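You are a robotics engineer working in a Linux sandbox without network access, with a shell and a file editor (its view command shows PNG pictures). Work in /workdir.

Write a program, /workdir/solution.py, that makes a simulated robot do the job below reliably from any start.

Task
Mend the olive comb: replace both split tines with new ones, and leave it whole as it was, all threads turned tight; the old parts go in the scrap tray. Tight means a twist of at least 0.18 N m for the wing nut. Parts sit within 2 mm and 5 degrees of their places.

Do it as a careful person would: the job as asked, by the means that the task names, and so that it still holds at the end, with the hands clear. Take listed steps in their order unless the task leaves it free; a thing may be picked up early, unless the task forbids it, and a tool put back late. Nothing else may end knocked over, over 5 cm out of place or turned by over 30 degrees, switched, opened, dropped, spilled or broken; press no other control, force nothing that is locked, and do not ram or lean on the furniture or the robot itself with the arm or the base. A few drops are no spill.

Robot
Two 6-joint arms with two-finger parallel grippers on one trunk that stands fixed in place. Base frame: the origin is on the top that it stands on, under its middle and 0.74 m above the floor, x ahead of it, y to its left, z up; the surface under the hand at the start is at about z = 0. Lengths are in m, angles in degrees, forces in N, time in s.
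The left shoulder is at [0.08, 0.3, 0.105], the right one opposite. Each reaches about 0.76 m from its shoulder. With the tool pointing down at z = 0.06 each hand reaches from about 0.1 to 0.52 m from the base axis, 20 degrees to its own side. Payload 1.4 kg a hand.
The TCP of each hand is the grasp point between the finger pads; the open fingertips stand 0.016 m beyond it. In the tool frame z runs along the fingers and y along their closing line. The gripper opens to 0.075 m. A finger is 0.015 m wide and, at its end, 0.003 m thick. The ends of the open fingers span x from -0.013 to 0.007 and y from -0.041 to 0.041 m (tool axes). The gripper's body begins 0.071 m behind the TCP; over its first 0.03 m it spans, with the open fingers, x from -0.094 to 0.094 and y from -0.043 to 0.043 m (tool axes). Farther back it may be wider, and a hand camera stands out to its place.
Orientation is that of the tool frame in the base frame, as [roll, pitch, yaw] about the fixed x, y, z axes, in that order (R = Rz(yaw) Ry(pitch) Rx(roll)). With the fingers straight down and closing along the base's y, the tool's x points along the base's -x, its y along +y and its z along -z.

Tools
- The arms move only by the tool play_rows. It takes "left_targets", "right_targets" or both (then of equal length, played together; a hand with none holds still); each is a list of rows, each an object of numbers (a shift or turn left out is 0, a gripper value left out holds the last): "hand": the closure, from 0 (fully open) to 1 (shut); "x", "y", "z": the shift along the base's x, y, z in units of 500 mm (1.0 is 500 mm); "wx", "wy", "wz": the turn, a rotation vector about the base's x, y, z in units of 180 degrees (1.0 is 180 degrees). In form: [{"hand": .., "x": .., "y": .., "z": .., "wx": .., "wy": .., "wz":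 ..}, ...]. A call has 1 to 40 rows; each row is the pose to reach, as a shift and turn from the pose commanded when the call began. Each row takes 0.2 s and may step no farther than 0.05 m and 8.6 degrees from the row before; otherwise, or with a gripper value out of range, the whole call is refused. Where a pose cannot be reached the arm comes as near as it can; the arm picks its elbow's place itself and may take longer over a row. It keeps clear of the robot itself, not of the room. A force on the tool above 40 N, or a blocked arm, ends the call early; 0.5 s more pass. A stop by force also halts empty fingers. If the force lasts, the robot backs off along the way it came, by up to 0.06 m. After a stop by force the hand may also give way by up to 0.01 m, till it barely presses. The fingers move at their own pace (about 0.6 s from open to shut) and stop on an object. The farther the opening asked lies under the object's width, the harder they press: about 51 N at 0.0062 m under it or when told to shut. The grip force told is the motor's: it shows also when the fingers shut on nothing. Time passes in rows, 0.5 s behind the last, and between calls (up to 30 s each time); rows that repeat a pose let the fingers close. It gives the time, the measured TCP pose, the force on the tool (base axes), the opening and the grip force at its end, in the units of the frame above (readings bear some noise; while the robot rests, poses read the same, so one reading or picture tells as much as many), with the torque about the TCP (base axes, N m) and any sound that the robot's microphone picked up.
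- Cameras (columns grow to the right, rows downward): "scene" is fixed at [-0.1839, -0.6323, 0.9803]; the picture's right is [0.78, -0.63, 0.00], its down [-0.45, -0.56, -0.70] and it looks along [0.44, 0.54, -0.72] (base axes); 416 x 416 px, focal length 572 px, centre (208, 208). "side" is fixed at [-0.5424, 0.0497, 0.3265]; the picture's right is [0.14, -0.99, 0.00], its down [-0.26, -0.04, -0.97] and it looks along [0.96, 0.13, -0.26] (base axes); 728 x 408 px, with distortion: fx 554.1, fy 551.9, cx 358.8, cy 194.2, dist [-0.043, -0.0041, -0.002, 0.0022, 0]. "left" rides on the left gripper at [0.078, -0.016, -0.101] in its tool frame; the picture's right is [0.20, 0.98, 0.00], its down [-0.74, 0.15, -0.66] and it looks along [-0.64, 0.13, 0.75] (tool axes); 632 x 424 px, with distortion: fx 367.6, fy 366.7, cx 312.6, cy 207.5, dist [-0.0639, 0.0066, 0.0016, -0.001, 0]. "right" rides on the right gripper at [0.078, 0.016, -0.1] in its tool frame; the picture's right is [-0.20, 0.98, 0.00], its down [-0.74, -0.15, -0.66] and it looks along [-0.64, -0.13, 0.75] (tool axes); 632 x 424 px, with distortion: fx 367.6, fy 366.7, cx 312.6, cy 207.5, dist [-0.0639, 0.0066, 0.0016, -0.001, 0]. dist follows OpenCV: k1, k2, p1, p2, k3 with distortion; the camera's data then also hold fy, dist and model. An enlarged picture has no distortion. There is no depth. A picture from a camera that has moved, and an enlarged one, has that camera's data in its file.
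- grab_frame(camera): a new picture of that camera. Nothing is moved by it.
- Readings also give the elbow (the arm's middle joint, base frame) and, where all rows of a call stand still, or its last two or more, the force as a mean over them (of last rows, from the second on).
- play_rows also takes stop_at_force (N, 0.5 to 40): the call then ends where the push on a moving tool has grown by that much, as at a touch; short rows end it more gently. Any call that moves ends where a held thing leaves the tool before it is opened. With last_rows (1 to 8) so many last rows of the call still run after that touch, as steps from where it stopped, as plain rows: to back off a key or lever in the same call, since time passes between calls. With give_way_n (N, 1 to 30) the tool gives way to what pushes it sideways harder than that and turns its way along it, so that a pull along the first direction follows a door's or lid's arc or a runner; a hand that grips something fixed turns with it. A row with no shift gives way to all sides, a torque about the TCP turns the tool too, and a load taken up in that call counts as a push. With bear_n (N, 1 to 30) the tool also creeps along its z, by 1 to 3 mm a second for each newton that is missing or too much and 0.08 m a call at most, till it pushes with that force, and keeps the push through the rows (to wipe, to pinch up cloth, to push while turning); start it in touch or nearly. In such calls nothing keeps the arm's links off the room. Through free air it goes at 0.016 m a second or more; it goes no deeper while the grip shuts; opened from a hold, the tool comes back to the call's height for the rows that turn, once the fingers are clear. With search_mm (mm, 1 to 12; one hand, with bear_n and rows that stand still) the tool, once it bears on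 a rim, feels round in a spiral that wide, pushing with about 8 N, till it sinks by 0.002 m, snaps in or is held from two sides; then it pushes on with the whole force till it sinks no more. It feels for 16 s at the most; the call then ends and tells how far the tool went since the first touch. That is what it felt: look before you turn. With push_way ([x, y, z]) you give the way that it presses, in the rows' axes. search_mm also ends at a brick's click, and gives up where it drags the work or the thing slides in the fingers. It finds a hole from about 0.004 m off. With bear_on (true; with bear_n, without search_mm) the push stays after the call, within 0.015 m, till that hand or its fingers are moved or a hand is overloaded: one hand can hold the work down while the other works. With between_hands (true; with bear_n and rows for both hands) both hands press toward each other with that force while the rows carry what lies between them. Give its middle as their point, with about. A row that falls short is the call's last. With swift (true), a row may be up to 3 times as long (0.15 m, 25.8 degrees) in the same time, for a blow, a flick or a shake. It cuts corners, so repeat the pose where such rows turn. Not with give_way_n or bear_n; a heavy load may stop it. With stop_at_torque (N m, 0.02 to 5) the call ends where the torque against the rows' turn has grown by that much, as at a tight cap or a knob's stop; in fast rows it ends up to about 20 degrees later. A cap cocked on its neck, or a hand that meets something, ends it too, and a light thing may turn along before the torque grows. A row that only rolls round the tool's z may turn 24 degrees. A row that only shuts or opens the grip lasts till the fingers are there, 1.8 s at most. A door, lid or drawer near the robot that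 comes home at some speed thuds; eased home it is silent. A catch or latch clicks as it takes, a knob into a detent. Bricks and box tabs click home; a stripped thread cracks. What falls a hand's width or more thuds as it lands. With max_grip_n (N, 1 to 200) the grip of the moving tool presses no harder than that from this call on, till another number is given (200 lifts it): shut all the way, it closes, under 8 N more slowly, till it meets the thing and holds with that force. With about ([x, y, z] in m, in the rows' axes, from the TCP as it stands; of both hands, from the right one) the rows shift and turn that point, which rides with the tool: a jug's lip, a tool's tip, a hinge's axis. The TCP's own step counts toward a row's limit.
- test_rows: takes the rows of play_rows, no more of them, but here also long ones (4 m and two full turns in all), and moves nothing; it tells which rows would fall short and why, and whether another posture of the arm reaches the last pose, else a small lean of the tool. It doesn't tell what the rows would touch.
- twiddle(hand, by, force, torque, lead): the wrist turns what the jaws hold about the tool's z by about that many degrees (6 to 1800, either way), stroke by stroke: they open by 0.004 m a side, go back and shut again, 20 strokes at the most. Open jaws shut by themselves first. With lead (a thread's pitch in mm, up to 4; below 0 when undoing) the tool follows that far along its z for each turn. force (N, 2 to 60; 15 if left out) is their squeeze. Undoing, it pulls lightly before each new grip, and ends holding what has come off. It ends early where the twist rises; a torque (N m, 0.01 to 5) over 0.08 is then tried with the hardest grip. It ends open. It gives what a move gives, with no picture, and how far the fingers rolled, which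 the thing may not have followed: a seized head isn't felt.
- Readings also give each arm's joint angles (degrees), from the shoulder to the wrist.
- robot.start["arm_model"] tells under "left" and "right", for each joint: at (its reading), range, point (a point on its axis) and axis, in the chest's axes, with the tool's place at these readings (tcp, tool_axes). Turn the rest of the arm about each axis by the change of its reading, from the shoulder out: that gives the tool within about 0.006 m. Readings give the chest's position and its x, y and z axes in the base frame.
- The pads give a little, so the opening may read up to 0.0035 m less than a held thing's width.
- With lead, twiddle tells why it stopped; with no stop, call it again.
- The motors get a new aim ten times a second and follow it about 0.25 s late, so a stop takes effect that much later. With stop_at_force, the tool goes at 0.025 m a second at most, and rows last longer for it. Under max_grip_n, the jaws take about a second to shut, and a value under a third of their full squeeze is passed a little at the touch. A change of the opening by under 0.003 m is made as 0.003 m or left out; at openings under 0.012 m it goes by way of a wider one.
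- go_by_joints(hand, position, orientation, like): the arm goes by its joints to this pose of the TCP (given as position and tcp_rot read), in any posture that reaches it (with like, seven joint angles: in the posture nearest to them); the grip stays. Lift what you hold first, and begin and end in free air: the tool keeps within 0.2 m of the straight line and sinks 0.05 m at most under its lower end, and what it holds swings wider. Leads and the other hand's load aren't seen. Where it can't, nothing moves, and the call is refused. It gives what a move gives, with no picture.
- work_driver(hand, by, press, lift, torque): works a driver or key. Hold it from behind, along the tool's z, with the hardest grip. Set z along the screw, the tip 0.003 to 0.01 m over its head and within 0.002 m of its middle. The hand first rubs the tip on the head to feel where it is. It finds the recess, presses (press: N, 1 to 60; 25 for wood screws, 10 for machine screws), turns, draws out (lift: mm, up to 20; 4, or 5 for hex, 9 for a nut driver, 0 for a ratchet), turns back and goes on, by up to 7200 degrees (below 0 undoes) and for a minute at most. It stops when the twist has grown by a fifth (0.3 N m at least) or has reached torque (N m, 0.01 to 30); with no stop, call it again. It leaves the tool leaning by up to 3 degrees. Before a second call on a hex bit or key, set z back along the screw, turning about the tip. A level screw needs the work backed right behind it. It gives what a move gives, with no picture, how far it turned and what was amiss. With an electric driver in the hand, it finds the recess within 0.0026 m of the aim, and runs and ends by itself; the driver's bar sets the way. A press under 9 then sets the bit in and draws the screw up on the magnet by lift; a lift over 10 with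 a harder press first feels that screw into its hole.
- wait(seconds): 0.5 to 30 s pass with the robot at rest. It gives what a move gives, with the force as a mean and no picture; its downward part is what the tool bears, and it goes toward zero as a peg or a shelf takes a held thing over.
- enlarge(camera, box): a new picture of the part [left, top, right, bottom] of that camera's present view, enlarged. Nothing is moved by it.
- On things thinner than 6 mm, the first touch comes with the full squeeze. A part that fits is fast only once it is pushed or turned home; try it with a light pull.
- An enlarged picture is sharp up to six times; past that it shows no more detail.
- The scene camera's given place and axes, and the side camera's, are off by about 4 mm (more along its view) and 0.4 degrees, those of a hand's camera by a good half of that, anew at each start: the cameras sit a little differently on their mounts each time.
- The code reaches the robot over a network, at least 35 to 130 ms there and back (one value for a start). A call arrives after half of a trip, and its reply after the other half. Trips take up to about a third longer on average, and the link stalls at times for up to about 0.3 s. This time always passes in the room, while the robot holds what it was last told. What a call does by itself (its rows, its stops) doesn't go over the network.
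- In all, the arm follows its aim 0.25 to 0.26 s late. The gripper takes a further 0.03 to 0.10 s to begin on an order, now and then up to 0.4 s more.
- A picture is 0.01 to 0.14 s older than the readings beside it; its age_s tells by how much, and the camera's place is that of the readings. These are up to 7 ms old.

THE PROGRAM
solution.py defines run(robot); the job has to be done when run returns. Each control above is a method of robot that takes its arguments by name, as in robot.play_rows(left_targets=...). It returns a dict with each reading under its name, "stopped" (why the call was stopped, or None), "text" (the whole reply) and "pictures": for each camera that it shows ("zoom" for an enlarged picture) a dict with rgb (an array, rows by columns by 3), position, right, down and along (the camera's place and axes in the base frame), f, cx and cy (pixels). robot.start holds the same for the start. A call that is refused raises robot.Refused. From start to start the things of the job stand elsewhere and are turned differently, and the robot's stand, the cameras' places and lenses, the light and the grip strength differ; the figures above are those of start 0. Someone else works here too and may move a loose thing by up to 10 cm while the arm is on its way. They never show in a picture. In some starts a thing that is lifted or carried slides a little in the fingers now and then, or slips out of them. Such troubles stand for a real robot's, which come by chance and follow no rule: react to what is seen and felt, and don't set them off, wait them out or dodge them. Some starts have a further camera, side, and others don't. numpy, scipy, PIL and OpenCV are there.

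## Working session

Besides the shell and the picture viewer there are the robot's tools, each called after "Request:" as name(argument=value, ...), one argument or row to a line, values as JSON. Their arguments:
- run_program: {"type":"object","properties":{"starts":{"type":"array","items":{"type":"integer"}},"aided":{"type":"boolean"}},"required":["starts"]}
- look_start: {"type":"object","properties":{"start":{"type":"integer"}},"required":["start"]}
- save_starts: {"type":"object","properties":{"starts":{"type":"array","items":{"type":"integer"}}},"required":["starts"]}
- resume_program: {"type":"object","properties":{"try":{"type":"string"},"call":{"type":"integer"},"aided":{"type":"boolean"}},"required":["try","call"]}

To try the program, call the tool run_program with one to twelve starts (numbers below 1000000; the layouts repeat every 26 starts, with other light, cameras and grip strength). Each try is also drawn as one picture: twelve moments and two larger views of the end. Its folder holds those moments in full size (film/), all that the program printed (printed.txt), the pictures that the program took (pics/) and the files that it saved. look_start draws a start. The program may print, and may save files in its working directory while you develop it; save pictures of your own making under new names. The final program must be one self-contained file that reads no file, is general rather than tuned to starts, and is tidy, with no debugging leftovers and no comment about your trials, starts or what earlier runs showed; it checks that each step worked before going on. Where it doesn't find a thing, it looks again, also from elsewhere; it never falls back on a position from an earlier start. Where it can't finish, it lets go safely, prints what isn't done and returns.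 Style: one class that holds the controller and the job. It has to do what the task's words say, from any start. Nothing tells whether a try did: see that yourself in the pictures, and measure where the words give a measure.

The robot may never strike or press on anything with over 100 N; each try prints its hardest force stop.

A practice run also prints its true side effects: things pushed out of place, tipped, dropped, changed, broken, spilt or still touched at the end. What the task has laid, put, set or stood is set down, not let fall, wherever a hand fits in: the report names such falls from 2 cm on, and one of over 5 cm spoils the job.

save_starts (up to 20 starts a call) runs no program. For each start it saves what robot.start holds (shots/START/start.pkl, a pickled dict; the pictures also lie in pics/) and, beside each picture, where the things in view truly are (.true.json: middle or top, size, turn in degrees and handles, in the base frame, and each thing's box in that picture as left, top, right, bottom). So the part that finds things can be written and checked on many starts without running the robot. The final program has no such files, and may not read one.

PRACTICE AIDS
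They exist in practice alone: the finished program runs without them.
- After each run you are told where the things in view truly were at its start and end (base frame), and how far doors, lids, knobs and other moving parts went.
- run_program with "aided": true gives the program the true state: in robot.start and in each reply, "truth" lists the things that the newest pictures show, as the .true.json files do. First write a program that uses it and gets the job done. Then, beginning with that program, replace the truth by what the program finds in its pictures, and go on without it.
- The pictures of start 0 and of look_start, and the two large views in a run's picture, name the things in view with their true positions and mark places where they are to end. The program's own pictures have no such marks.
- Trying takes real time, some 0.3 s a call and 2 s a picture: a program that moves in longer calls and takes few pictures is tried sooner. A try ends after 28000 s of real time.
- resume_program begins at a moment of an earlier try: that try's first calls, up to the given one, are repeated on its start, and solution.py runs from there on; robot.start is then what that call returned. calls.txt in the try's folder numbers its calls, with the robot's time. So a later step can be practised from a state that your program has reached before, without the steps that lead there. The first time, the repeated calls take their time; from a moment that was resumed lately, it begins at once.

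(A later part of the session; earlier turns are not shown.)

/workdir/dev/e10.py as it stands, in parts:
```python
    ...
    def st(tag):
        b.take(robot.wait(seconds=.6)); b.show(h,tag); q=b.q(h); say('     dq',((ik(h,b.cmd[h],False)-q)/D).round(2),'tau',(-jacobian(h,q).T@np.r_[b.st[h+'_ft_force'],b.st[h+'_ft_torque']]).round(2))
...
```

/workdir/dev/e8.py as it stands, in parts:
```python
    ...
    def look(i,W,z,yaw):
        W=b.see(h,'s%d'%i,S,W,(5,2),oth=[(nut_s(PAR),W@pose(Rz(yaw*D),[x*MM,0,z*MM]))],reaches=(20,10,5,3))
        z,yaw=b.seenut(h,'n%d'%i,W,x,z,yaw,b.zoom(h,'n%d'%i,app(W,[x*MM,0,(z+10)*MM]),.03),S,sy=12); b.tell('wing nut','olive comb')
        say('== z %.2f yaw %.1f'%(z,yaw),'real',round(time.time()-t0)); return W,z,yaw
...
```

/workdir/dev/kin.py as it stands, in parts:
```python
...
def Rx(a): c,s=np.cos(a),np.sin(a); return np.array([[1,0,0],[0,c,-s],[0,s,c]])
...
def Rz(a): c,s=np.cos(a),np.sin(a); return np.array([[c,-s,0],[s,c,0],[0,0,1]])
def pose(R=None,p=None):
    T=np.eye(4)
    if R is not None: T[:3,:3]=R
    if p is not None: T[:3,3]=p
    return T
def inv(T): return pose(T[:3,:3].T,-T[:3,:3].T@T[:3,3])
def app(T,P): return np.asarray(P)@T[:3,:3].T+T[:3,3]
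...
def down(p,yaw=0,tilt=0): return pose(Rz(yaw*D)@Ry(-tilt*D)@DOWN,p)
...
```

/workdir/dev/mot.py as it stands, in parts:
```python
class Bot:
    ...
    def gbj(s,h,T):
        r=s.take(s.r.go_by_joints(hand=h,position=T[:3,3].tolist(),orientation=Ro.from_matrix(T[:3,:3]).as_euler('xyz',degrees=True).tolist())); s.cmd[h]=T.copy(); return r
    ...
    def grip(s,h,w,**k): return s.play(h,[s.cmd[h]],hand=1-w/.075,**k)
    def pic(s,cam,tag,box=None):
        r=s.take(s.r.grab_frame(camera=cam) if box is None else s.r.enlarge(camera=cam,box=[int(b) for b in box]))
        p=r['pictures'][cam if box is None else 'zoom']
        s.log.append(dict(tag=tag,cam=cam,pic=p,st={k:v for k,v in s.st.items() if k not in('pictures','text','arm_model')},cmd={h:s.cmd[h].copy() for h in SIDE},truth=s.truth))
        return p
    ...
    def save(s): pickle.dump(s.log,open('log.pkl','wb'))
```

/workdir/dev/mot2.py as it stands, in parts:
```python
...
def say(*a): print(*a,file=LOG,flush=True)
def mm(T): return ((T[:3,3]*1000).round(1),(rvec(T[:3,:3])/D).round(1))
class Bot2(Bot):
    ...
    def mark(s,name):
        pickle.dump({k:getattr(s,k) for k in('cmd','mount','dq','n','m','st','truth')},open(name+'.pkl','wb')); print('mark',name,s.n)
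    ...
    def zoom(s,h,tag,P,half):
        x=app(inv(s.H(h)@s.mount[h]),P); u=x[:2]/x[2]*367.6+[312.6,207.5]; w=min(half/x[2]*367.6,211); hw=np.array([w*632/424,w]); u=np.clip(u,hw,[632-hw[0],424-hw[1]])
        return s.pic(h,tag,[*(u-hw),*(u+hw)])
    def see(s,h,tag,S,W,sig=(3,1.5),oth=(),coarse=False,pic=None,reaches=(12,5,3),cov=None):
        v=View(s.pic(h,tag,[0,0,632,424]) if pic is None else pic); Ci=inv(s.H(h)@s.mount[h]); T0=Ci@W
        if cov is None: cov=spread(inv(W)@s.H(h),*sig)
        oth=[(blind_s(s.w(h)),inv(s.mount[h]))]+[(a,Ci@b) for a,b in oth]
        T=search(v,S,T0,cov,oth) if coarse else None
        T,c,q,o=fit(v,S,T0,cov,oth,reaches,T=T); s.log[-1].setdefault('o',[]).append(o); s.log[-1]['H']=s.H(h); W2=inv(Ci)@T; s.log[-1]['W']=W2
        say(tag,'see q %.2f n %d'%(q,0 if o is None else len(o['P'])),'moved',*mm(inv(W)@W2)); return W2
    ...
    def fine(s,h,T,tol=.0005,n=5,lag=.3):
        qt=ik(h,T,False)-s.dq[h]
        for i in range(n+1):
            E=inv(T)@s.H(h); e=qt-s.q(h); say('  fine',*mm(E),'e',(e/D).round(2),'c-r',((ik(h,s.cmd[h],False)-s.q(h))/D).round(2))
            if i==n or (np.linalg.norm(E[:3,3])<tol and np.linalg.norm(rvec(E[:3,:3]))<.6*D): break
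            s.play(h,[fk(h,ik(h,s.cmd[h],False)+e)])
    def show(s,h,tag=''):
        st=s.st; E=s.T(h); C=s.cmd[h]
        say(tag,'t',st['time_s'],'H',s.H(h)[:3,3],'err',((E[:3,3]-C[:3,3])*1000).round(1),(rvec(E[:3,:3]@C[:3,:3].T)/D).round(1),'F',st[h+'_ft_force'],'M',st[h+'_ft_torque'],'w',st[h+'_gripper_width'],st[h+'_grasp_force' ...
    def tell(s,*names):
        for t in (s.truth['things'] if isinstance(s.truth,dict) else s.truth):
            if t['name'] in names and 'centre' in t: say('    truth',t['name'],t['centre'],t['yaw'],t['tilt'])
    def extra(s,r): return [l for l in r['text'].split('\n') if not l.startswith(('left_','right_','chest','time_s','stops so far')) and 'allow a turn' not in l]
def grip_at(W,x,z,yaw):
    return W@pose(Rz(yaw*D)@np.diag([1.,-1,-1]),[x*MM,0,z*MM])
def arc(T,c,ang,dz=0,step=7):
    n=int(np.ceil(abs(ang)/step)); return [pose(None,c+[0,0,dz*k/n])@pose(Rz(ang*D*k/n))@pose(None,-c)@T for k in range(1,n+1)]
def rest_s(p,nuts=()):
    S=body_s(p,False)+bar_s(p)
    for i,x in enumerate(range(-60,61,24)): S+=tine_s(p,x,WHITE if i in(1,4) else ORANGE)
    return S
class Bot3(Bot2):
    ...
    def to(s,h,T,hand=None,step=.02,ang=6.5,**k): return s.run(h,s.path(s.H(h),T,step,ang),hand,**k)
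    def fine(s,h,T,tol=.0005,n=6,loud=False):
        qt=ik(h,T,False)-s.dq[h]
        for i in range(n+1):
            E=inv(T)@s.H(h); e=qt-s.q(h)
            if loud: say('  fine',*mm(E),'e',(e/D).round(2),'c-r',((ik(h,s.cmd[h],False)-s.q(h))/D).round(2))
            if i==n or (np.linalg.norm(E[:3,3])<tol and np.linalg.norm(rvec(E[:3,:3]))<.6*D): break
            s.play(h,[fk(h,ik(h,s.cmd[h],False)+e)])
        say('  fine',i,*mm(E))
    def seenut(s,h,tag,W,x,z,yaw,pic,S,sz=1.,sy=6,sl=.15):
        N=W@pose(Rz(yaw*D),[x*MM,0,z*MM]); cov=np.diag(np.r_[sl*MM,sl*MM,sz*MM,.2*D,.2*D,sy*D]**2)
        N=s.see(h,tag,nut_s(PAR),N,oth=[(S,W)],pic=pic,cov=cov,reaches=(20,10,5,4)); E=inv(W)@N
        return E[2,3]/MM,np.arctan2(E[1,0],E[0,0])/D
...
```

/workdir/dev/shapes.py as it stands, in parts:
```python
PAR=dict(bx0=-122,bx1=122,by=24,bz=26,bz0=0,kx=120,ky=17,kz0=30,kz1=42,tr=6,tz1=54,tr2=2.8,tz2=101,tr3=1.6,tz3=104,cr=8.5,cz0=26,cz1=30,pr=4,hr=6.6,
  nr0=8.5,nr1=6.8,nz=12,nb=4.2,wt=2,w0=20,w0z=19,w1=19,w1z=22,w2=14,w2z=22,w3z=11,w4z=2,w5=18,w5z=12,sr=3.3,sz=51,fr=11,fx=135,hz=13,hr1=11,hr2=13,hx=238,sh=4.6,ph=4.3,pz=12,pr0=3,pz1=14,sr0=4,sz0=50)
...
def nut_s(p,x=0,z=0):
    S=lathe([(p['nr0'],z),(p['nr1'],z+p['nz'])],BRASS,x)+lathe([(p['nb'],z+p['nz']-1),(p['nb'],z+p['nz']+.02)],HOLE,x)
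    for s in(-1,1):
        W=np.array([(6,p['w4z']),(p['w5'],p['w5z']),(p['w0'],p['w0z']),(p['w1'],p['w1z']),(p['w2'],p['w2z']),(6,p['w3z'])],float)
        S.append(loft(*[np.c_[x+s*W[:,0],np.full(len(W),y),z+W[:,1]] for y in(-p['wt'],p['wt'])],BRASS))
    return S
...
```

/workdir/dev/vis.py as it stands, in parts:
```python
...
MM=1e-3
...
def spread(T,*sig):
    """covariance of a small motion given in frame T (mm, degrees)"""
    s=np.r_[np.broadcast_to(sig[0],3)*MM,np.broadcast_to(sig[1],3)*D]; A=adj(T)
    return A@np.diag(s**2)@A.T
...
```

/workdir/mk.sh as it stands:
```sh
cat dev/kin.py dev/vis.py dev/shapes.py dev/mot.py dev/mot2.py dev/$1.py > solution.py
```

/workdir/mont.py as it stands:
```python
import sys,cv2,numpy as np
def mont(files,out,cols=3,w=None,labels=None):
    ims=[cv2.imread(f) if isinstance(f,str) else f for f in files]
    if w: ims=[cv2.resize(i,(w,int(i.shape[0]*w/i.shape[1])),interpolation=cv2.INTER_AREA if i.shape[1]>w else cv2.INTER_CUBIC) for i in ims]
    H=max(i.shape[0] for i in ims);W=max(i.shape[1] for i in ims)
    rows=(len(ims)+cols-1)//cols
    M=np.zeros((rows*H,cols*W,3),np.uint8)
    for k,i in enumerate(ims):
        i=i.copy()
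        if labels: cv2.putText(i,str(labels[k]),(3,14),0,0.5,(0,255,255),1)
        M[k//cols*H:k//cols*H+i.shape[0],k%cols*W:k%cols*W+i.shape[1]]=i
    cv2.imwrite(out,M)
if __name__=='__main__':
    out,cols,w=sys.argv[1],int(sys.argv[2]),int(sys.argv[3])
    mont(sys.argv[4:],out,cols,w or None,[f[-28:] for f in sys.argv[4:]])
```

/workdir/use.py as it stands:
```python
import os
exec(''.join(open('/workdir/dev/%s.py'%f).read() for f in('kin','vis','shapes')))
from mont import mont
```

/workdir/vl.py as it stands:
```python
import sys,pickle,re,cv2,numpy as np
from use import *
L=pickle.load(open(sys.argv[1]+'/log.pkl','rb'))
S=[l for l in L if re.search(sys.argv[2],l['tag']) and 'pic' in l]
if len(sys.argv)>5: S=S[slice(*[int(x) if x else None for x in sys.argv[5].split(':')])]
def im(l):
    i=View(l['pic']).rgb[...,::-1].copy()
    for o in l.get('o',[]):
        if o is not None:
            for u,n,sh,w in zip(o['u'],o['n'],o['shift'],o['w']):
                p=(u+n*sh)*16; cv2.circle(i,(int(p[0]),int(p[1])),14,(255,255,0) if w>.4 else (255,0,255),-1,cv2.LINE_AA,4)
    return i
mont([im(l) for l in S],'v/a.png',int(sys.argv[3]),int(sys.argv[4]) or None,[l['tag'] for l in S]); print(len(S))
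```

Request:
resume_program(
  try="015_start24",
  call=36,
  aided=true,
)

```text
start 24: the program ran to its end; ended at 65 s after 35 calls; force stops 0; side effects: comb nut is still touched; picture: runs/016_start24/film.png
truly, at the start (base frame, m): olive comb middle [0.272, 0.194, 0.026], turned -101.0 degrees; tine middle [0.295, 0.31, 0.058], turned -101.0 degrees; tine middle [0.594, 0.417, 0.054], turned -135.0 degrees; tine middle [0.286, 0.263, 0.058], turned -101.0 degrees; tine middle [0.281, 0.239, 0.058], turned -101.0 degrees; tine middle [0.559, 0.382, 0.054], turned -135.0 degrees; tine middle [0.272, 0.192, 0.058], turned -101.0 degrees; keeper bar middle [0.284, 0.251, 0.036], turned -101.0 degrees; wing nut middle [0.304, 0.354, 0.053], turned -101.0 degrees; wing nut middle [0.263, 0.148, 0.053], turned -101.0 degrees; split tine middle [0.291, 0.286, 0.058], turned -101.0 degrees; split tine middle [0.277, 0.216, 0.058], turned -101.0 degrees; scrap tray top [0.203, -0.137, 0.004], turned -136.0 degrees; scrap tray middle [0.203, -0.137, 0.014], turned -136.0 degrees; leaflet middle [0.587, 0.087, 0.133], turned -122.0 degrees
truly, at the end (base frame, m): olive comb middle [0.294, 0.169, 0.026], turned -138.0 degrees; tine middle [0.381, 0.249, 0.058], turned -137.0 degrees; tine middle [0.594, 0.417, 0.054], turned -135.0 degrees; tine middle [0.346, 0.216, 0.058], turned -137.0 degrees; tine middle [0.328, 0.2, 0.058], turned -137.0 degrees; tine middle [0.559, 0.382, 0.054], turned -135.0 degrees; tine middle [0.293, 0.168, 0.058], turned -137.0 degrees; keeper bar middle [0.337, 0.208, 0.036], turned -137.0 degrees; wing nut middle [0.415, 0.279, 0.053], turned -137.0 degrees; wing nut middle [0.259, 0.137, 0.053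], turned 164.0 degrees; split tine middle [0.364, 0.232, 0.058], turned -137.0 degrees; split tine middle [0.311, 0.184, 0.058], turned -137.0 degrees; scrap tray top [0.203, -0.137, 0.004], turned -136.0 degrees; scrap tray middle [0.203, -0.137, 0.014], turned -136.0 degrees; leaflet middle [0.587, 0.087, 0.133], turned -122.0 degrees
```

```bash
cd /workdir && grep -v "truth wing nut \[0.\(3\|29\)" runs/016_start24/log.txt | cut -c1-170 | sed 's/ t [0-9.]* H//; s/    truth //' | tr '\n' ' ' | sed 's/ \(-[0-9]* \[0.2\|press\)/\n\1/g; s/  */ /g'
```

```text
0 [0.2593 0.1479 0.0608] err [ 1.4 -0.8 2.3] [-0.4 -0.3 0.1] F [-2.3, 1.5, 0.2] M [0.05, 0.02, -0.02] w 0.0161 50.5 dq [-0.13 0.28 0.26 -0.02 0.23 -0.07] tau [ 0.07 -0.11 -0.84 -0.7 -0.06 -0.13]
press [0.2596 0.1479 0.0606] err [ 1.7 -0.8 7.2] [-0.4 -0.4 0.1] F [0.2, 0.5, 3.8] M [0.1, 0.03, 0.05] w 0.0161 50.4 dq [-0.11 0.59 1.12 -1.14 0.14 -0.05] tau [-0.18 0.81 0.77 -0.15 -0.01 0.04]
press [0.2597 0.1481 0.0603] err [ 1.8 -0.6 11.9] [-0.5 -0.5 0.2] F [1.7, -0.4, 10.1] M [0.23, 0.05, 0.08] w 0.0161 50.2 dq [-0.2 1.01 1.81 -2.16 0.19 -0.03] tau [-0.26 2.27 2.66 0.09 0.14 0.14]
press [0.2596 0.148 0.0601] err [ 1.7 -0.7 16.7] [-0.5 -0.4 0.1] F [2.5, 0.4, 13.0] M [0.2, 0.11, 0.04] w 0.0161 50.2 dq [-0.21 1.31 2.63 -3.33 0.28 -0.14] tau [-0.51 2.92 3.38 0.08 0.14 0.1 ] olive comb [0.272, 0.194, 0.026] -102.0 0 wing nut [0.262, 0.148, 0.053] -147.0 0
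-8 [0.2592 0.1475 0.0595] err [ 1.8 -0.9 16. ] [-1.2 -0.6 2. ] F [-1.4, 0.9, 10.5] M [0.24, 0.21, 0.11] w 0.0161 49.7 dq [-0.64 1.96 1.73 -2.54 0.73 1.34] tau [-0.07 2.07 1.55 -0.89 0.28 0.07] olive comb [0.272, 0.194, 0.026] -102.0 0 wing nut [0.262, 0.148, 0.053] -148.0 0
-16 [0.259 0.1472 0.0591] err [ 2.1 -0.9 15.5] [-1.4 -0.7 1.1] F [0.9, 0.9, 11.6] M [0.34, 0.23, 0.02] w 0.0155 49.7 dq [-0.68 1.87 1.7 -2.26 0.89 0.4 ] tau [-0.34 2.35 2.29 -0.54 0.03 0.02] olive comb [0.272, 0.194, 0.026] -102.0 0 wing nut [0.262, 0.148, 0.053] -148.0 0
-24 [0.2585 0.147 0.0589] err [ 2. -1. 15.2] [-1.6 -1. 2.8] F [0.1, 0.7, 11.6] M [0.33, 0.15, 0.24] w 0.0152 49.7 dq [-0.85 2.43 1.08 -1.76 0.82 1.93] tau [-0.4 2.4 2.16 -0.63 0.06 0.23] olive comb [0.272, 0.194, 0.026] -102.0 0 wing nut [0.262, 0.148, 0.053] -149.0 0
-32 [0.2589 0.1468 0.059 ] err [ 3. -1.1 15.2] [-1.5 -1. 3.2] F [0.8, 1.8, 11.2] M [0.28, 0.14, 0.29] w 0.0152 50.0 dq [-0.96 2.2 1.33 -1.83 0.74 2.31] tau [-0.78 2.35 2.07 -0.63 -0.18 0.23] olive comb [0.273, 0.194, 0.026] -103.0 0 wing nut [0.262, 0.148, 0.053] -157.0 0
-40 [0.2589 0.1437 0.0588] err [ 3.5 -4.3 15. ] [-1.7 -1.4 2.8] F [-0.8, 0.2, 9.3] M [0.24, 0.21, 0.29] w 0.0152 50.0 dq [-0.43 2.05 1.51 -1.42 0.66 2.43] tau [-0.2 1.86 1.45 -0.76 0.17 0.31] olive comb [0.28, 0.189, 0.026] -111.0 0 wing nut [0.263, 0.145, 0.053] -165.0 0
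-48 [0.2587 0.1411 0.059 ] err [ 3.9 -7. 15.2] [-2.3 -1.5 2.8] F [-0.5, -0.7, 9.4] M [0.3, 0.2, 0.31] w 0.0155 50.3 dq [-0.27 2.06 1.6 -1.03 1.01 2.59] tau [-0.09 1.91 1.67 -0.61 0.19 0.37] olive comb [0.284, 0.184, 0.026] -118.0 0 wing nut [0.262, 0.142, 0.053] -173.0 0
-56 [0.2583 0.139 0.0589] err [ 3.9 -9.4 15. ] [-2.8 -1.5 3.1] F [-0.1, -1.2, 8.5] M [0.28, 0.12, 0.3] w 0.0155 50.4 dq [-0.15 1.95 1.71 -0.75 1.3 3.01] tau [-0.04 1.81 1.75 -0.36 0.14 0.37] olive comb [0.288, 0.179, 0.026] -125.0 0 wing nut [0.262, 0.14, 0.053] 180.0 0
-64 [0.2574 0.1378 0.0587] err [ 3.5 -10.8 14.8] [-3.2 -1.3 3. ] F [-1.0, -0.8, 8.3] M [0.25, 0.07, 0.32] w 0.0155 50.2 dq [-0.14 1.87 1.79 -0.61 1.7 2.93] tau [ 0.01 1.78 1.46 -0.54 0.14 0.39] olive comb [0.292, 0.174, 0.026] -131.0 0 wing nut [0.261, 0.139, 0.053] 172.0 0
-72 [0.2563 0.1366 0.0587] err [ 2.8 -12.4 14.8] [-3.7 -1.2 3.3] F [-0.2, -2.1, 10.8] M [0.2, 0.13, 0.33] w 0.0155 50.5 dq [-0.14 1.96 1.75 -0.37 2.13 3.23] tau [ 0.12 2.43 2.43 -0.27 0.3 0.44] olive comb [0.294, 0.169, 0.026] -138.0 0 wing nut [0.415, 0.279, 0.053] -137.0 0 wing nut [0.259, 0.137, 0.053] 164.0 0 wait 13 real 42.6 sim 15.1 [-4.5158 8.5202] play_rows 12 real 39.6 sim 14.0 [2.7276 0.1137] enlarge 10 real 6.4 sim 0.0 [0. 0.6353] 
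```

```bash
cd /workdir && cat > dev/e11.py <<'EOF'
def run(robot):
    b=Bot3(robot,'/workdir/runs/012_start24/s8.pkl'); h='left'; W=b.m['W']; S=rest_s(PAR); z=b.m['z']; a=b.m['a']; x=105; tot=1568
    try:
        for i in range(9):
            b.grip(h,0); c=app(W,[x*MM,0,0]); free=False
            for a1 in (a+90,122):
                dz=(a1-a)/360*1.25; b.run(h,arc(b.H(h),c,a1-a,dz*MM,8)); tot+=a1-a; z+=dz; a=a1
                H=b.H(h); b.to(h,pose(None,[0,0,.006])@H); b.show(h,'lifted'); W2=b.see(h,'l%d'%tot,S,W,(3,2),oth=[(nut_s(PAR),W@pose(Rz(a*D),[x*MM,0,(z+5)*MM]))],reaches=(20,10,5,3)); b.tell('wing nut')
                up=(app(W2,[x*MM,0,0])-c)[2]/MM; say('== total %d z %.1f hand rose %.1f comb rose %.1f'%(tot,z,(b.H(h)-H)[2,3]/MM,up))
                if up<1.5: free=True; break
                b.to(h,H)
            if free: b.m.update(W=W,z=z,a=a); b.mark('free'); break
            b.grip(h,.024); yaw=a1
            b.to(h,pose(None,[0,0,.027])@b.H(h)); b.run(h,arc(b.H(h),c,-110))
            W=b.see(h,'s%d'%i,S,W,(5,2),oth=[(nut_s(PAR),W@pose(Rz(yaw*D),[x*MM,0,z*MM]))],reaches=(20,10,5,3))
            z,yaw=b.seenut(h,'n%d'%i,W,x,z,yaw,b.zoom(h,'n%d'%i,app(W,[x*MM,0,(z+10)*MM]),.03),S); say('z %.2f'%z)
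            a=yaw-180; b.run(h,arc(b.H(h),app(W,[x*MM,0,0]),-60)); b.to(h,grip_at(W,x,z+44,180+a)); b.to(h,grip_at(W,x,z+19,180+a),step=.008); b.fine(h,grip_at(W,x,z+19,180+a),.001,3)
            b.m.update(W=W,z=z,a=a); b.mark('s%d'%i)
    finally: b.save()
EOF
sh mk.sh e11
```

```text
(no output)
```

Request:
resume_program(
  try="012_start24",
  call=139,
  aided=true,
)

```text
start 24: the program ran to its end; ended at 207 s after 4 calls; force stops 0; side effects: comb nut is still touched; picture: runs/017_start24/film.png
truly, at the start (base frame, m): olive comb middle [0.272, 0.194, 0.026], turned -101.0 degrees; tine middle [0.295, 0.31, 0.058], turned -101.0 degrees; tine middle [0.594, 0.417, 0.054], turned -135.0 degrees; tine middle [0.286, 0.263, 0.058], turned -101.0 degrees; tine middle [0.281, 0.239, 0.058], turned -101.0 degrees; tine middle [0.559, 0.382, 0.054], turned -135.0 degrees; tine middle [0.272, 0.192, 0.058], turned -101.0 degrees; keeper bar middle [0.284, 0.251, 0.036], turned -101.0 degrees; wing nut middle [0.304, 0.354, 0.053], turned -101.0 degrees; wing nut middle [0.263, 0.148, 0.053], turned -101.0 degrees; split tine middle [0.291, 0.286, 0.058], turned -101.0 degrees; split tine middle [0.277, 0.216, 0.058], turned -101.0 degrees; scrap tray top [0.203, -0.137, 0.004], turned -136.0 degrees; scrap tray middle [0.203, -0.137, 0.014], turned -136.0 degrees; leaflet middle [0.587, 0.087, 0.133], turned -122.0 degrees
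truly, at the end (base frame, m): olive comb middle [0.265, 0.191, 0.027], turned -98.0 degrees; tine middle [0.282, 0.308, 0.059], turned -99.0 degrees; tine middle [0.594, 0.417, 0.054], turned -135.0 degrees; tine middle [0.275, 0.261, 0.059], turned -99.0 degrees; tine middle [0.271, 0.237, 0.059], turned -98.0 degrees; tine middle [0.559, 0.382, 0.054], turned -135.0 degrees; tine middle [0.264, 0.189, 0.059], turned -98.0 degrees; keeper bar middle [0.273, 0.249, 0.037], turned -99.0 degrees; wing nut middle [0.289, 0.353, 0.053], turned -98.0 degrees; wing nut middle [0.258, 0.145, 0.06], turned 111.0 degrees; split tine middle [0.278, 0.284, 0.059], turned -99.0 degrees; split tine middle [0.268, 0.213, 0.059], turned -98.0 degrees; scrap tray top [0.203, -0.137, 0.004], turned -136.0 degrees; scrap tray middle [0.203, -0.137, 0.014], turned -136.0 degrees; leaflet middle [0.587, 0.087, 0.133], turned -122.0 degrees
mark free 143
```

```bash
cd /workdir && grep  "==\|^z\|lifted\|nut \[0.2[56]" runs/017_start24/log.txt | cut -c1-170 | sed 's/ t [0-9.]* H//; s/    truth //'
```

```text
lifted [0.2539 0.144  0.069 ] err [-2.   0.7 -6.5] [ 0.2  0.7 -0.3] F [-2.2, 2.5, -4.4] M [-0.15, -0.01, -0.01] w 0.0161 49.9
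wing nut [0.258, 0.145, 0.06] 111.0 0
== total 1658 z 47.2 hand rose 2.0 comb rose 1.4
```

```bash
cd /workdir && sed -i 's/\[0,0,.006\]/[0,0,.009]/; s/if up<1.5:/if (b.H(h)-H)[2,3]\/MM-up>4:/; s/for a1 in (a+90,122):/for a1 in ((a+90,122) if z>48.3 else (122,)):/' dev/e11.py; sh mk.sh e11
```

```text
(no output)
```

Request:
resume_program(
  try="012_start24",
  call=139,
  aided=true,
)

```text
start 24: the program ran to its end; ended at 269 s after 50 calls; force stops 0; side effects: comb nut is still touched; picture: runs/018_start24/film.png
truly, at the start (base frame, m): olive comb middle [0.272, 0.194, 0.026], turned -101.0 degrees; tine middle [0.295, 0.31, 0.058], turned -101.0 degrees; tine middle [0.594, 0.417, 0.054], turned -135.0 degrees; tine middle [0.286, 0.263, 0.058], turned -101.0 degrees; tine middle [0.281, 0.239, 0.058], turned -101.0 degrees; tine middle [0.559, 0.382, 0.054], turned -135.0 degrees; tine middle [0.272, 0.192, 0.058], turned -101.0 degrees; keeper bar middle [0.284, 0.251, 0.036], turned -101.0 degrees; wing nut middle [0.304, 0.354, 0.053], turned -101.0 degrees; wing nut middle [0.263, 0.148, 0.053], turned -101.0 degrees; split tine middle [0.291, 0.286, 0.058], turned -101.0 degrees; split tine middle [0.277, 0.216, 0.058], turned -101.0 degrees; scrap tray top [0.203, -0.137, 0.004], turned -136.0 degrees; scrap tray middle [0.203, -0.137, 0.014], turned -136.0 degrees; leaflet middle [0.587, 0.087, 0.133], turned -122.0 degrees
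truly, at the end (base frame, m): olive comb middle [0.269, 0.186, 0.026], turned -94.0 degrees; tine middle [0.277, 0.304, 0.058], turned -94.0 degrees; tine middle [0.594, 0.417, 0.054], turned -135.0 degrees; tine middle [0.274, 0.256, 0.058], turned -95.0 degrees; tine middle [0.272, 0.232, 0.058], turned -94.0 degrees; tine middle [0.559, 0.382, 0.054], turned -135.0 degrees; tine middle [0.269, 0.184, 0.058], turned -93.0 degrees; keeper bar middle [0.273, 0.244, 0.036], turned -94.0 degrees; wing nut middle [0.28, 0.348, 0.053], turned -94.0 degrees; wing nut middle [0.265, 0.139, 0.069], turned -64.0 degrees; split tine middle [0.276, 0.28, 0.058], turned -94.0 degrees; split tine middle [0.271, 0.208, 0.058], turned -94.0 degrees; scrap tray top [0.203, -0.137, 0.004], turned -136.0 degrees; scrap tray middle [0.203, -0.137, 0.014], turned -136.0 degrees; leaflet middle [0.587, 0.087, 0.133], turned -122.0 degrees
mark s0 155
mark s1 169
mark s2 185
mark free 189
```

```bash
cd /workdir && grep  "==\|^z" runs/018_start24/log.txt | cut -c1-170 | sed 's/ t [0-9.]* H//; s/    truth //'
```

```text
== total 1750 z 47.5 hand rose 5.3 comb rose 3.8
z 47.35
== total 1931 z 48.0 hand rose 3.1 comb rose 1.5
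z 48.04
== total 2112 z 48.7 hand rose 5.5 comb rose 3.6
z 48.65
== total 2202 z 49.0 hand rose 7.8 comb rose -1.0
```

```bash
cd /workdir && cat >> dev/mot2.py <<'EOF'
def held(b,h,tag,S,G,half=.03,at=(0,0,.01),sig=(1,2),reaches=(20,10,5,4),oth=()):
    """pose of a held thing in the tool frame"""
    H=b.H(h); N=H@G; pic=b.zoom(h,tag,app(N,at),half)
    return inv(H)@b.see(h,tag,S,N,pic=pic,cov=spread(np.eye(4),*sig),reaches=reaches,oth=oth)
EOF
cat > dev/e12.py <<'EOF'
def run(robot):
    b=Bot3(robot,'/workdir/runs/018_start24/free.pkl'); h='left'; W=b.m['W']; S=rest_s(PAR); z=b.m['z']; a=b.m['a']; x=105
    try:
        G=inv(grip_at(np.eye(4),0,19,180))
        def nut(z,a,off=(0,0),tilt=0): return W@pose(Rx(tilt*D)@Rz(a*D),[(x+off[0])*MM,off[1]*MM,z*MM])@inv(G)
        for k,(off,tilt) in enumerate((((0,0),0),((0,1.5),0),((2.5,0),0),((0,0),4))):
            b.to(h,pose(None,[0,0,.012])@b.H(h)); b.to(h,nut(66,100))
            G=held(b,h,'g%d'%k,nut_s(PAR),G); say('G',*mm(G))
            W=b.see(h,'w%d'%k,S,W,(3,2),oth=[(nut_s(PAR),b.H(h)@G)],reaches=(20,10,5,3))
            b.to(h,nut(54,100,off,tilt),step=.006); b.fine(h,nut(53,100,off,tilt),.0005); b.pic(h,'over%d'%k,[230,80,400,200])
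            for zz in(50,47,44):
                b.to(h,nut(zz,100,off,tilt),step=.002); say('   nut at',*mm(inv(W)@b.H(h)@G),b.st[h+'_ft_force'])
            b.pic(h,'on%d'%k,[230,80,400,200]); c=app(b.H(h)@G,[0,0,0]); T=nut(45,100,off,tilt)
            for j in range(3):
                P=arc(T,c,-50,0,7); b.run(h,P); T=P[-1]; say('   turned',*mm(inv(W)@b.H(h)@G),b.st[h+'_ft_force'],b.st[h+'_ft_torque'],b.extra(b.st))
            H=b.H(h); W=b.see(h,'v%d'%k,S,W,(3,2),oth=[(nut_s(PAR),b.H(h)@G)],reaches=(20,10,5,3)); say('   seen',*mm(inv(W)@b.H(h)@G)); c=app(W,[x*MM,0,0])
            b.to(h,pose(None,[0,0,.010])@H); W2=b.see(h,'l%d'%k,S,W,(3,2),oth=[(nut_s(PAR),b.H(h)@G)],reaches=(20,10,5,3)); b.tell('wing nut')
            up=(app(W2,[x*MM,0,0])-c)[2]/MM; say('== hand rose %.1f comb rose %.1f'%((b.H(h)-H)[2,3]/MM,up))
            b.to(h,H); b.run(h,arc(b.H(h),c,172,.001,7))
    finally: b.save()
EOF
sh mk.sh e12
```

```text
(no output)
```

Request:
resume_program(
  try="018_start24",
  call=189,
  aided=true,
)

```text
start 24: the program ran to its end; ended at 365 s after 86 calls; force stops 0; side effects: comb nut is still touched; picture: runs/019_start24/film.png
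truly, at the start (base frame, m): olive comb middle [0.272, 0.194, 0.026], turned -101.0 degrees; tine middle [0.295, 0.31, 0.058], turned -101.0 degrees; tine middle [0.594, 0.417, 0.054], turned -135.0 degrees; tine middle [0.286, 0.263, 0.058], turned -101.0 degrees; tine middle [0.281, 0.239, 0.058], turned -101.0 degrees; tine middle [0.559, 0.382, 0.054], turned -135.0 degrees; tine middle [0.272, 0.192, 0.058], turned -101.0 degrees; keeper bar middle [0.284, 0.251, 0.036], turned -101.0 degrees; wing nut middle [0.304, 0.354, 0.053], turned -101.0 degrees; wing nut middle [0.263, 0.148, 0.053], turned -101.0 degrees; split tine middle [0.291, 0.286, 0.058], turned -101.0 degrees; split tine middle [0.277, 0.216, 0.058], turned -101.0 degrees; scrap tray top [0.203, -0.137, 0.004], turned -136.0 degrees; scrap tray middle [0.203, -0.137, 0.014], turned -136.0 degrees; leaflet middle [0.587, 0.087, 0.133], turned -122.0 degrees
truly, at the end (base frame, m): olive comb middle [0.234, 0.171, 0.027], turned -59.0 degrees; tine middle [0.172, 0.271, 0.059], turned -63.0 degrees; tine middle [0.594, 0.417, 0.054], turned -135.0 degrees; tine middle [0.197, 0.23, 0.059], turned -74.0 degrees; tine middle [0.21, 0.209, 0.059], turned -72.0 degrees; tine middle [0.559, 0.382, 0.054], turned -135.0 degrees; tine middle [0.234, 0.168, 0.059], turned -43.0 degrees; keeper bar middle [0.204, 0.22, 0.037], turned -59.0 degrees; wing nut middle [0.149, 0.31, 0.054], turned -59.0 degrees; wing nut middle [0.258, 0.13, 0.061], turned 10.0 degrees; split tine middle [0.185, 0.25, 0.059], turned -63.0 degrees; split tine middle [0.221, 0.189, 0.059], turned -43.0 degrees; scrap tray top [0.203, -0.137, 0.004], turned -136.0 degrees; scrap tray middle [0.203, -0.137, 0.014],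 turned -136.0 degrees; leaflet middle [0.587, 0.087, 0.133], turned -122.0 degrees
```

```bash
cd /workdir && grep -v "see q\|truth" runs/019_start24/log.txt | cut -c1-170 ; python3 vl.py runs/019_start24 '^(g|on|l)' 6 250
```

```text
G [ 1.  -0.1 18.2] [   1.1 -179.4   -0.9]
  fine 1 [ 0.2 -0.2 -0.2] [ 0.  -0.1 -0. ]
   nut at [104.9  -0.3  49.8] [ -0.   -0.2 100. ] [0.9, -0.1, 0.9]
   nut at [105.5   0.1  48. ] [  0.   -0.5 100. ] [0.2, 0.3, 0.2]
   nut at [105.4   0.6  47.5] [ -0.1  -0.6 100.1] [2.9, -0.5, 4.6]
   turned [106.    0.6  47.4] [-0.3 -0.5 49.9] [0.5, 0.6, -0.2] [-0.1, 0.08, 0.02] []
   turned [106.6   0.9  47.3] [-0.3 -0.2 -0.1] [0.6, 2.1, -0.7] [-0.01, 0.09, 0.07] []
   turned [105.8   2.1  47.3] [ -0.6   0.2 -49.9] [2.2, -2.5, 2.0] [-0.09, 0.15, 0.09] []
   seen [105.2  -0.3  47.8] [ -0.3   0.5 -50.5]
== hand rose 3.2 comb rose 3.1
G [ 1.3 -0.2 18. ] [   1.2 -179.    -1.3]
  fine 6 [-0.5 -0.1 -0.3] [ 0.1 -0.1  0.1]
   nut at [105.3   1.   48.9] [ 0.  -0.  99.8] [-0.2, 1.0, 0.8]
   nut at [104.9   2.1  48.9] [ 0.  -0.2 99.9] [0.9, -0.3, 3.0]
   nut at [105.8   2.3  48.3] [ 0.1 -0.4 99.8] [1.1, -0.4, 6.4]
   turned [106.4   2.3  48.2] [-0.3 -0.4 50.1] [1.2, 0.0, 1.3] [-0.11, 0.01, 0.02] []
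   turned [106.5   2.5  48.3] [-0.7  0.5  0.1] [1.4, -1.9, 4.2] [-0.01, 0.01, 0.07] []
   turned [105.9   2.6  48.2] [ -0.6   0.7 -49.6] [1.2, -2.5, 3.1] [0.03, 0.07, 0.05] []
   seen [105.5  -1.   47.8] [ -0.5   0.7 -49.7]
== hand rose 2.6 comb rose 2.5
G [ 2.4 -0.2 18. ] [   0.3 -179.7   -2.4]
  fine 6 [-0.9 -1.1 -0.6] [ 0.2 -0.3  0.1]
   nut at [108.5   0.9  51. ] [-0.  -0.3 99.9] [0.9, -0.2, 0.2]
   nut at [108.7   1.4  50.1] [  0.1  -0.7 100. ] [1.4, -0.1, 4.5]
   nut at [108.7   1.5  50. ] [  0.1  -0.7 100. ] [1.9, -2.2, 6.5]
   turned [108.8  -2.7  50.1] [-0.8 -0.1 50.2] [0.9, -0.4, 2.5] [-0.03, 0.03, 0.05] []
   turned [105.   -1.5  50.5] [-0.9  1.   0.3] [2.2, -2.3, 5.1] [0.09, 0.04, 0.02] []
   turned [105.4   2.4  48.1] [ -0.8   1.  -49.8] [0.8, -2.9, 2.5] [-0.01, -0.07, 0.11] []
   seen [105.   -0.1  47.8] [ -0.9   1.3 -51.8]
== hand rose 3.1 comb rose 3.1
G [ 2.2 -0.1 17.3] [   0.5 -179.3   -2.1]
  fine 1 [ 0.1 -0.2 -0. ] [-0.  -0.1 -0.1]
   nut at [105.3   1.   49.9] [  3.   -3.8 100. ] [1.5, 4.4, 1.1]
   nut at [105.4   0.5  49.2] [  3.   -3.7 100. ] [1.1, -1.3, 3.6]
   nut at [105.4   0.5  49. ] [  3.   -3.7 100. ] [1.1, 0.2, 5.3]
   turned [106.1   0.   49.1] [ 0.9 -3.7 50. ] [-0.5, 0.4, 2.3] [0.06, 0.0, 0.06] []
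   turned [105.5   1.1  49.1] [-1.4 -2.8 -0.1] [0.5, -1.2, 2.4] [0.0, -0.09, 0.05] []
   turned [105.4   1.2  49. ] [ -2.6  -1.9 -49.7] [0.6, -1.4, 3.9] [0.0, -0.02, -0.02] []
   seen [104.5  -0.6  49.2] [ -2.2  -2.  -50. ]
== hand rose 8.2 comb rose 0.4
12
```

View /workdir/v/a.png

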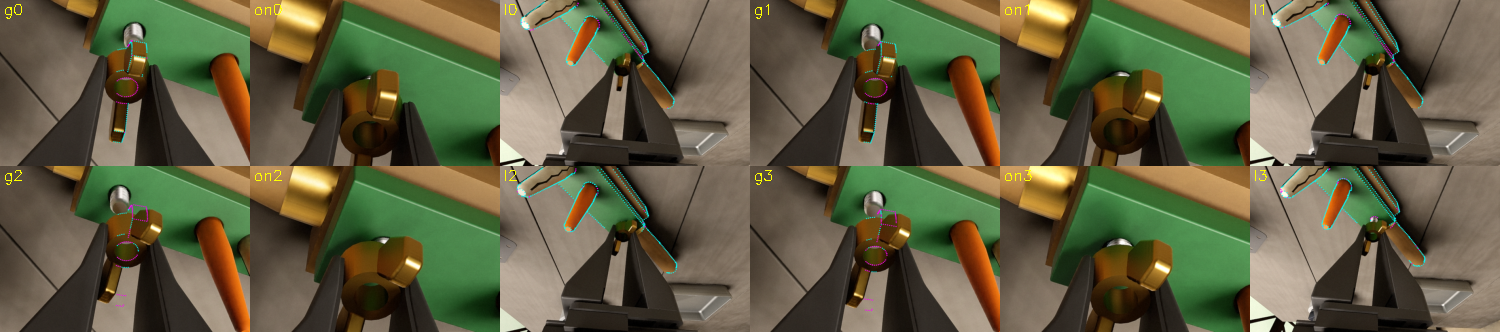

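```bash
cd /workdir && ls runs/019_start24/film; grep "see q\|truth" runs/019_start24/log.txt | grep -v "nut \[0.\(3\|2[789]\)" | cut -c1-120;  python3 mont.py v/a.png 2 640 runs/019_start24/film/*end*
```

```text
00_201s.png
01_212s.png
02_224s.png
03_237s.png
04_249s.png
05_263s.png
06_292s.png
07_310s.png
08_326s.png
09_344s.png
10_365s.png
11_365s.png
g0 see q 0.53 n 139 moved [-1.  -0.1  0.8] [-0.6  0.6 -0.7]
w0 see q 0.72 n 785 moved [-2.3 -1.4  0.2] [ 0.   0.2 -0.2]
v0 see q 0.69 n 444 moved [ 0.8  1.2 -0.8] [-0.3 -0.1  0.6]
l0 see q 0.69 n 432 moved [-0.4 -3.3  2.3] [-1.4 -0.4 -1.4]
    truth wing nut [0.263, 0.14, 0.062] -144.0 1
g1 see q 0.55 n 134 moved [-0.3 -0.1  0.2] [-0.3  0.4 -0.1]
w1 see q 0.72 n 818 moved [ 2.5 -2.4 -0.3] [ 0.1 -0.  -0.9]
v1 see q 0.66 n 441 moved [0.5 3.4 0.4] [-0.1 -0.   0.1]
l1 see q 0.67 n 426 moved [-1.9 -3.9  2.2] [-1.5 -0.1 -1.6]
    truth wing nut [0.261, 0.138, 0.062] -155.0 1
g2 see q 0.23 n 112 moved [-1.1 -0.  -0. ] [-0.7 -0.7  0.6]
w2 see q 0.71 n 833 moved [ 2.3 -3.3 -0.2] [ 0.1  0.2 -0.7]
v2 see q 0.75 n 448 moved [ 0.7 -1.2 -0.1] [-0.1 -0.3  2. ]
l2 see q 0.75 n 445 moved [-1.1 -2.4  2.8] [-1.  -0.1 -0.9]
    truth wing nut [0.261, 0.133, 0.062] -162.0 1
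g3 see q 0.21 n 107 moved [0.2 0.1 0.7] [ 0.2  0.4 -0.1]
w3 see q 0.71 n 820 moved [ 1.1 -2.  -0.2] [-0.1 -0.3 -0.6]
v3 see q 0.73 n 454 moved [0.5 1.1 0.4] [-0.4  0.3  0.2]
l3 see q 0.72 n 432 moved [ 0.2 -0.3  0.4] [-0.  0. -0.]
    truth wing nut [0.262, 0.133, 0.069] -161.0 4[ WARN:0@0.009] global loadsave.cpp:275 findDecoder imread_('runs/019_start24/film/*end*'): can't open/read file: check file path/integrity
Traceback (most recent call last):
  File "/workdir/mont.py", line 15, in <module>
    mont(sys.argv[4:],out,cols,w or None,[f[-28:] for f in sys.argv[4:]])
    ~~~~^^^^^^^^^^^^^^^^^^^^^^^^^^^^^^^^^^^^^^^^^^^^^^^^^^^^^^^^^^^^^^^^^
  File "/workdir/mont.py", line 4, in mont
    if w: ims=[cv2.resize(i,(w,int(i.shape[0]*w/i.shape[1])),interpolation=cv2.INTER_AREA if i.shape[1]>w else cv2.INTER_CUBIC) for i in ims]
                                   ^^^^^^^
AttributeError: 'NoneType' object has no attribute 'shape'
```

View /workdir/runs/019_start24/film.png

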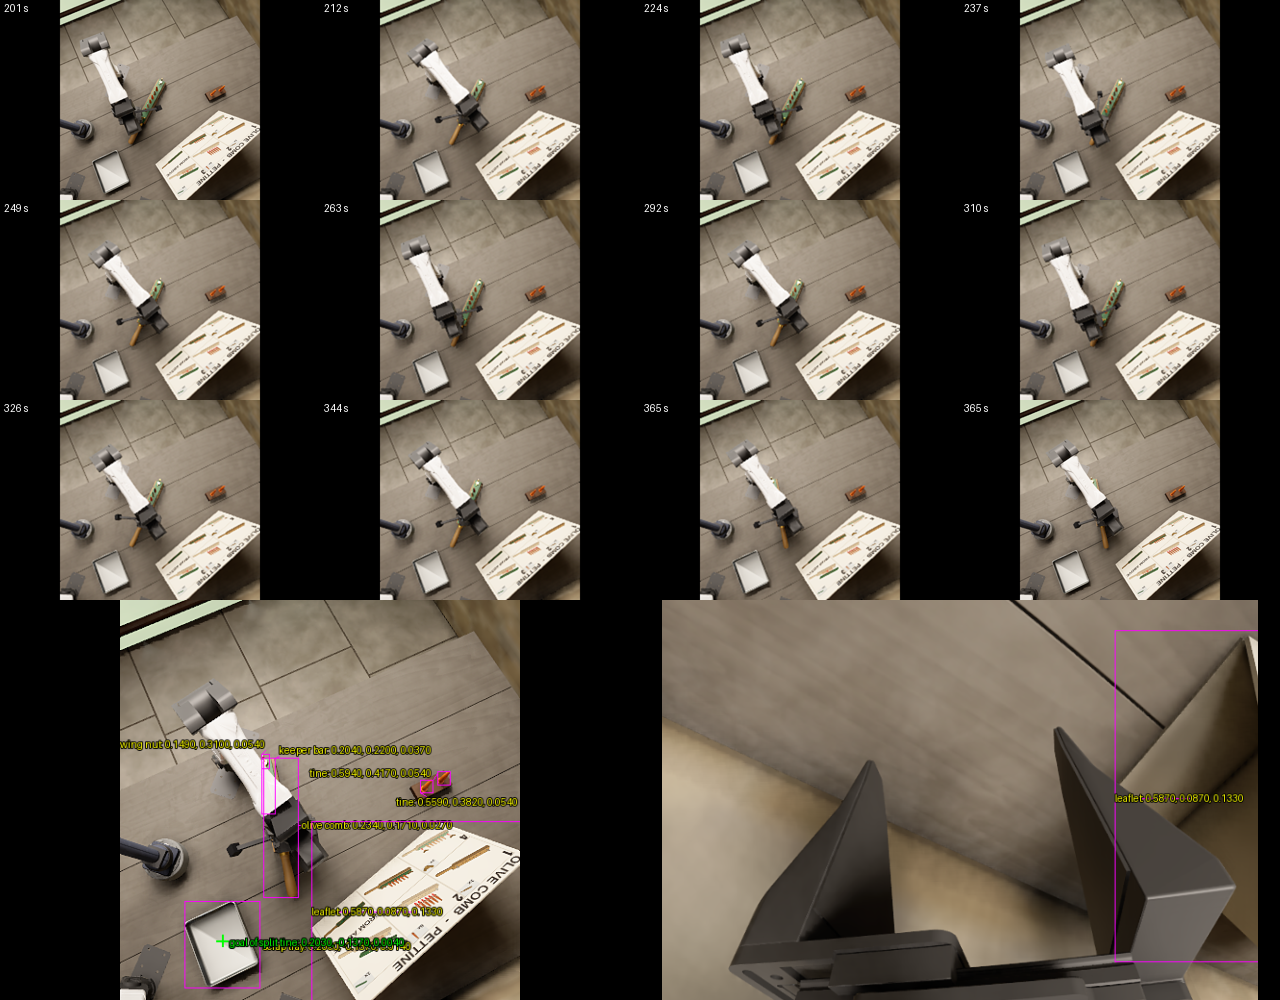

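```bash
cd /workdir
cat dev/e3.py; python3 -c "
import pickle
print([(l['tag'],l['cam']) for l in pickle.load(open('runs/006_start24/log.pkl','rb'))])"
cat > dev/e13.py <<'EOF'
def run(robot):
    b=Bot3(robot); h='left'
    try:
        b.look('side','leaf',[.587,.087,.13],.2); b.look('scene','leaf',[.587,.087,.13],.25); b.look('side','pole',[0,0,.2],.25);  b.look('scene','pole',[0,0,.2],.25)
        b.look('side','block',[.577,.4,.04],.07); b.look('scene','tray',[.2,-.137,.0],.11)
        b.gbj(h,down([.36,.30,.16],0,10))
        for i,(yaw,w) in enumerate(((0,.075),(90,.02),(-45,.02))):
            b.to(h,down([.36,.33,.16],yaw,0),hand=1-w/.075); P=b.H(h)[:3,3]
            b.look('side','h%d'%i,P+[0,0,.1],.13); b.look('scene','h%d'%i,P+[0,0,.1],.15)
        b.look('side','arm',[.22,.3,.22],.25); b.look('scene','arm',[.22,.3,.22],.25)
        b.to(h,down([.5,.38,.17],0,20),hand=0); b.pic(h,'block',[0,0,632,424])
        b.to(h,down([.42,.39,.12],10,25),hand=0); b.pic(h,'block',[0,0,632,424])
        b.to(h,down([.47,.40,.12],0,35),hand=0); b.pic(h,'block',[0,0,632,424])
    finally: b.save()
EOF
sh mk.sh e13
```

```text
def run(robot):
    b=Bot(robot)
    for h in SIDE:
        b.gbj(h,down([.27,.40*SIDE[h],.16],25*SIDE[h],8))
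        for w in (.075,.045,.02,0):
            b.grip(h,w); b.play(h,[b.cmd[h]]); b.pic(h,'f%d'%(w*1000),[150,80,480,300])
    b.save()
[('f75', 'left'), ('f45', 'left'), ('f20', 'left'), ('f0', 'left'), ('f75', 'right'), ('f45', 'right'), ('f20', 'right'), ('f0', 'right')]
```

Request:
run_program(
  starts=[24],
  aided=true,
)

```text
start 24: the program ran to its end; ended at 16 s after 24 calls; force stops 0; side effects: none; picture: runs/020_start24/film.png
truly, at the start (base frame, m): olive comb middle [0.272, 0.194, 0.026], turned -101.0 degrees; tine middle [0.295, 0.31, 0.058], turned -101.0 degrees; tine middle [0.594, 0.417, 0.054], turned -135.0 degrees; tine middle [0.286, 0.263, 0.058], turned -101.0 degrees; tine middle [0.281, 0.239, 0.058], turned -101.0 degrees; tine middle [0.559, 0.382, 0.054], turned -135.0 degrees; tine middle [0.272, 0.192, 0.058], turned -101.0 degrees; keeper bar middle [0.284, 0.251, 0.036], turned -101.0 degrees; wing nut middle [0.304, 0.354, 0.053], turned -101.0 degrees; wing nut middle [0.263, 0.148, 0.053], turned -101.0 degrees; split tine middle [0.291, 0.286, 0.058], turned -101.0 degrees; split tine middle [0.277, 0.216, 0.058], turned -101.0 degrees; scrap tray top [0.203, -0.137, 0.004], turned -136.0 degrees; scrap tray middle [0.203, -0.137, 0.014], turned -136.0 degrees; leaflet middle [0.587, 0.087, 0.133], turned -122.0 degrees
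truly, at the end (base frame, m): olive comb middle [0.272, 0.194, 0.026], turned -101.0 degrees; tine middle [0.295, 0.31, 0.058], turned -101.0 degrees; tine middle [0.594, 0.417, 0.054], turned -135.0 degrees; tine middle [0.286, 0.263, 0.058], turned -101.0 degrees; tine middle [0.281, 0.239, 0.058], turned -101.0 degrees; tine middle [0.559, 0.382, 0.054], turned -135.0 degrees; tine middle [0.272, 0.192, 0.058], turned -101.0 degrees; keeper bar middle [0.284, 0.251, 0.036], turned -101.0 degrees; wing nut middle [0.304, 0.354, 0.053], turned -101.0 degrees; wing nut middle [0.263, 0.148, 0.053], turned -101.0 degrees; split tine middle [0.291, 0.286, 0.058], turned -101.0 degrees; split tine middle [0.277, 0.216, 0.058], turned -101.0 degrees; scrap tray top [0.203, -0.137, 0.004], turned -136.0 degrees; scrap tray middle [0.203, -0.137, 0.014], turned -136.0 degrees; leaflet middle [0.587, 0.087, 0.133], turned -122.0 degrees
```

```bash
cd /workdir && python3 vl.py runs/020_start24 'leaf|pole|block|tray' 3 500
```

```text
9
```

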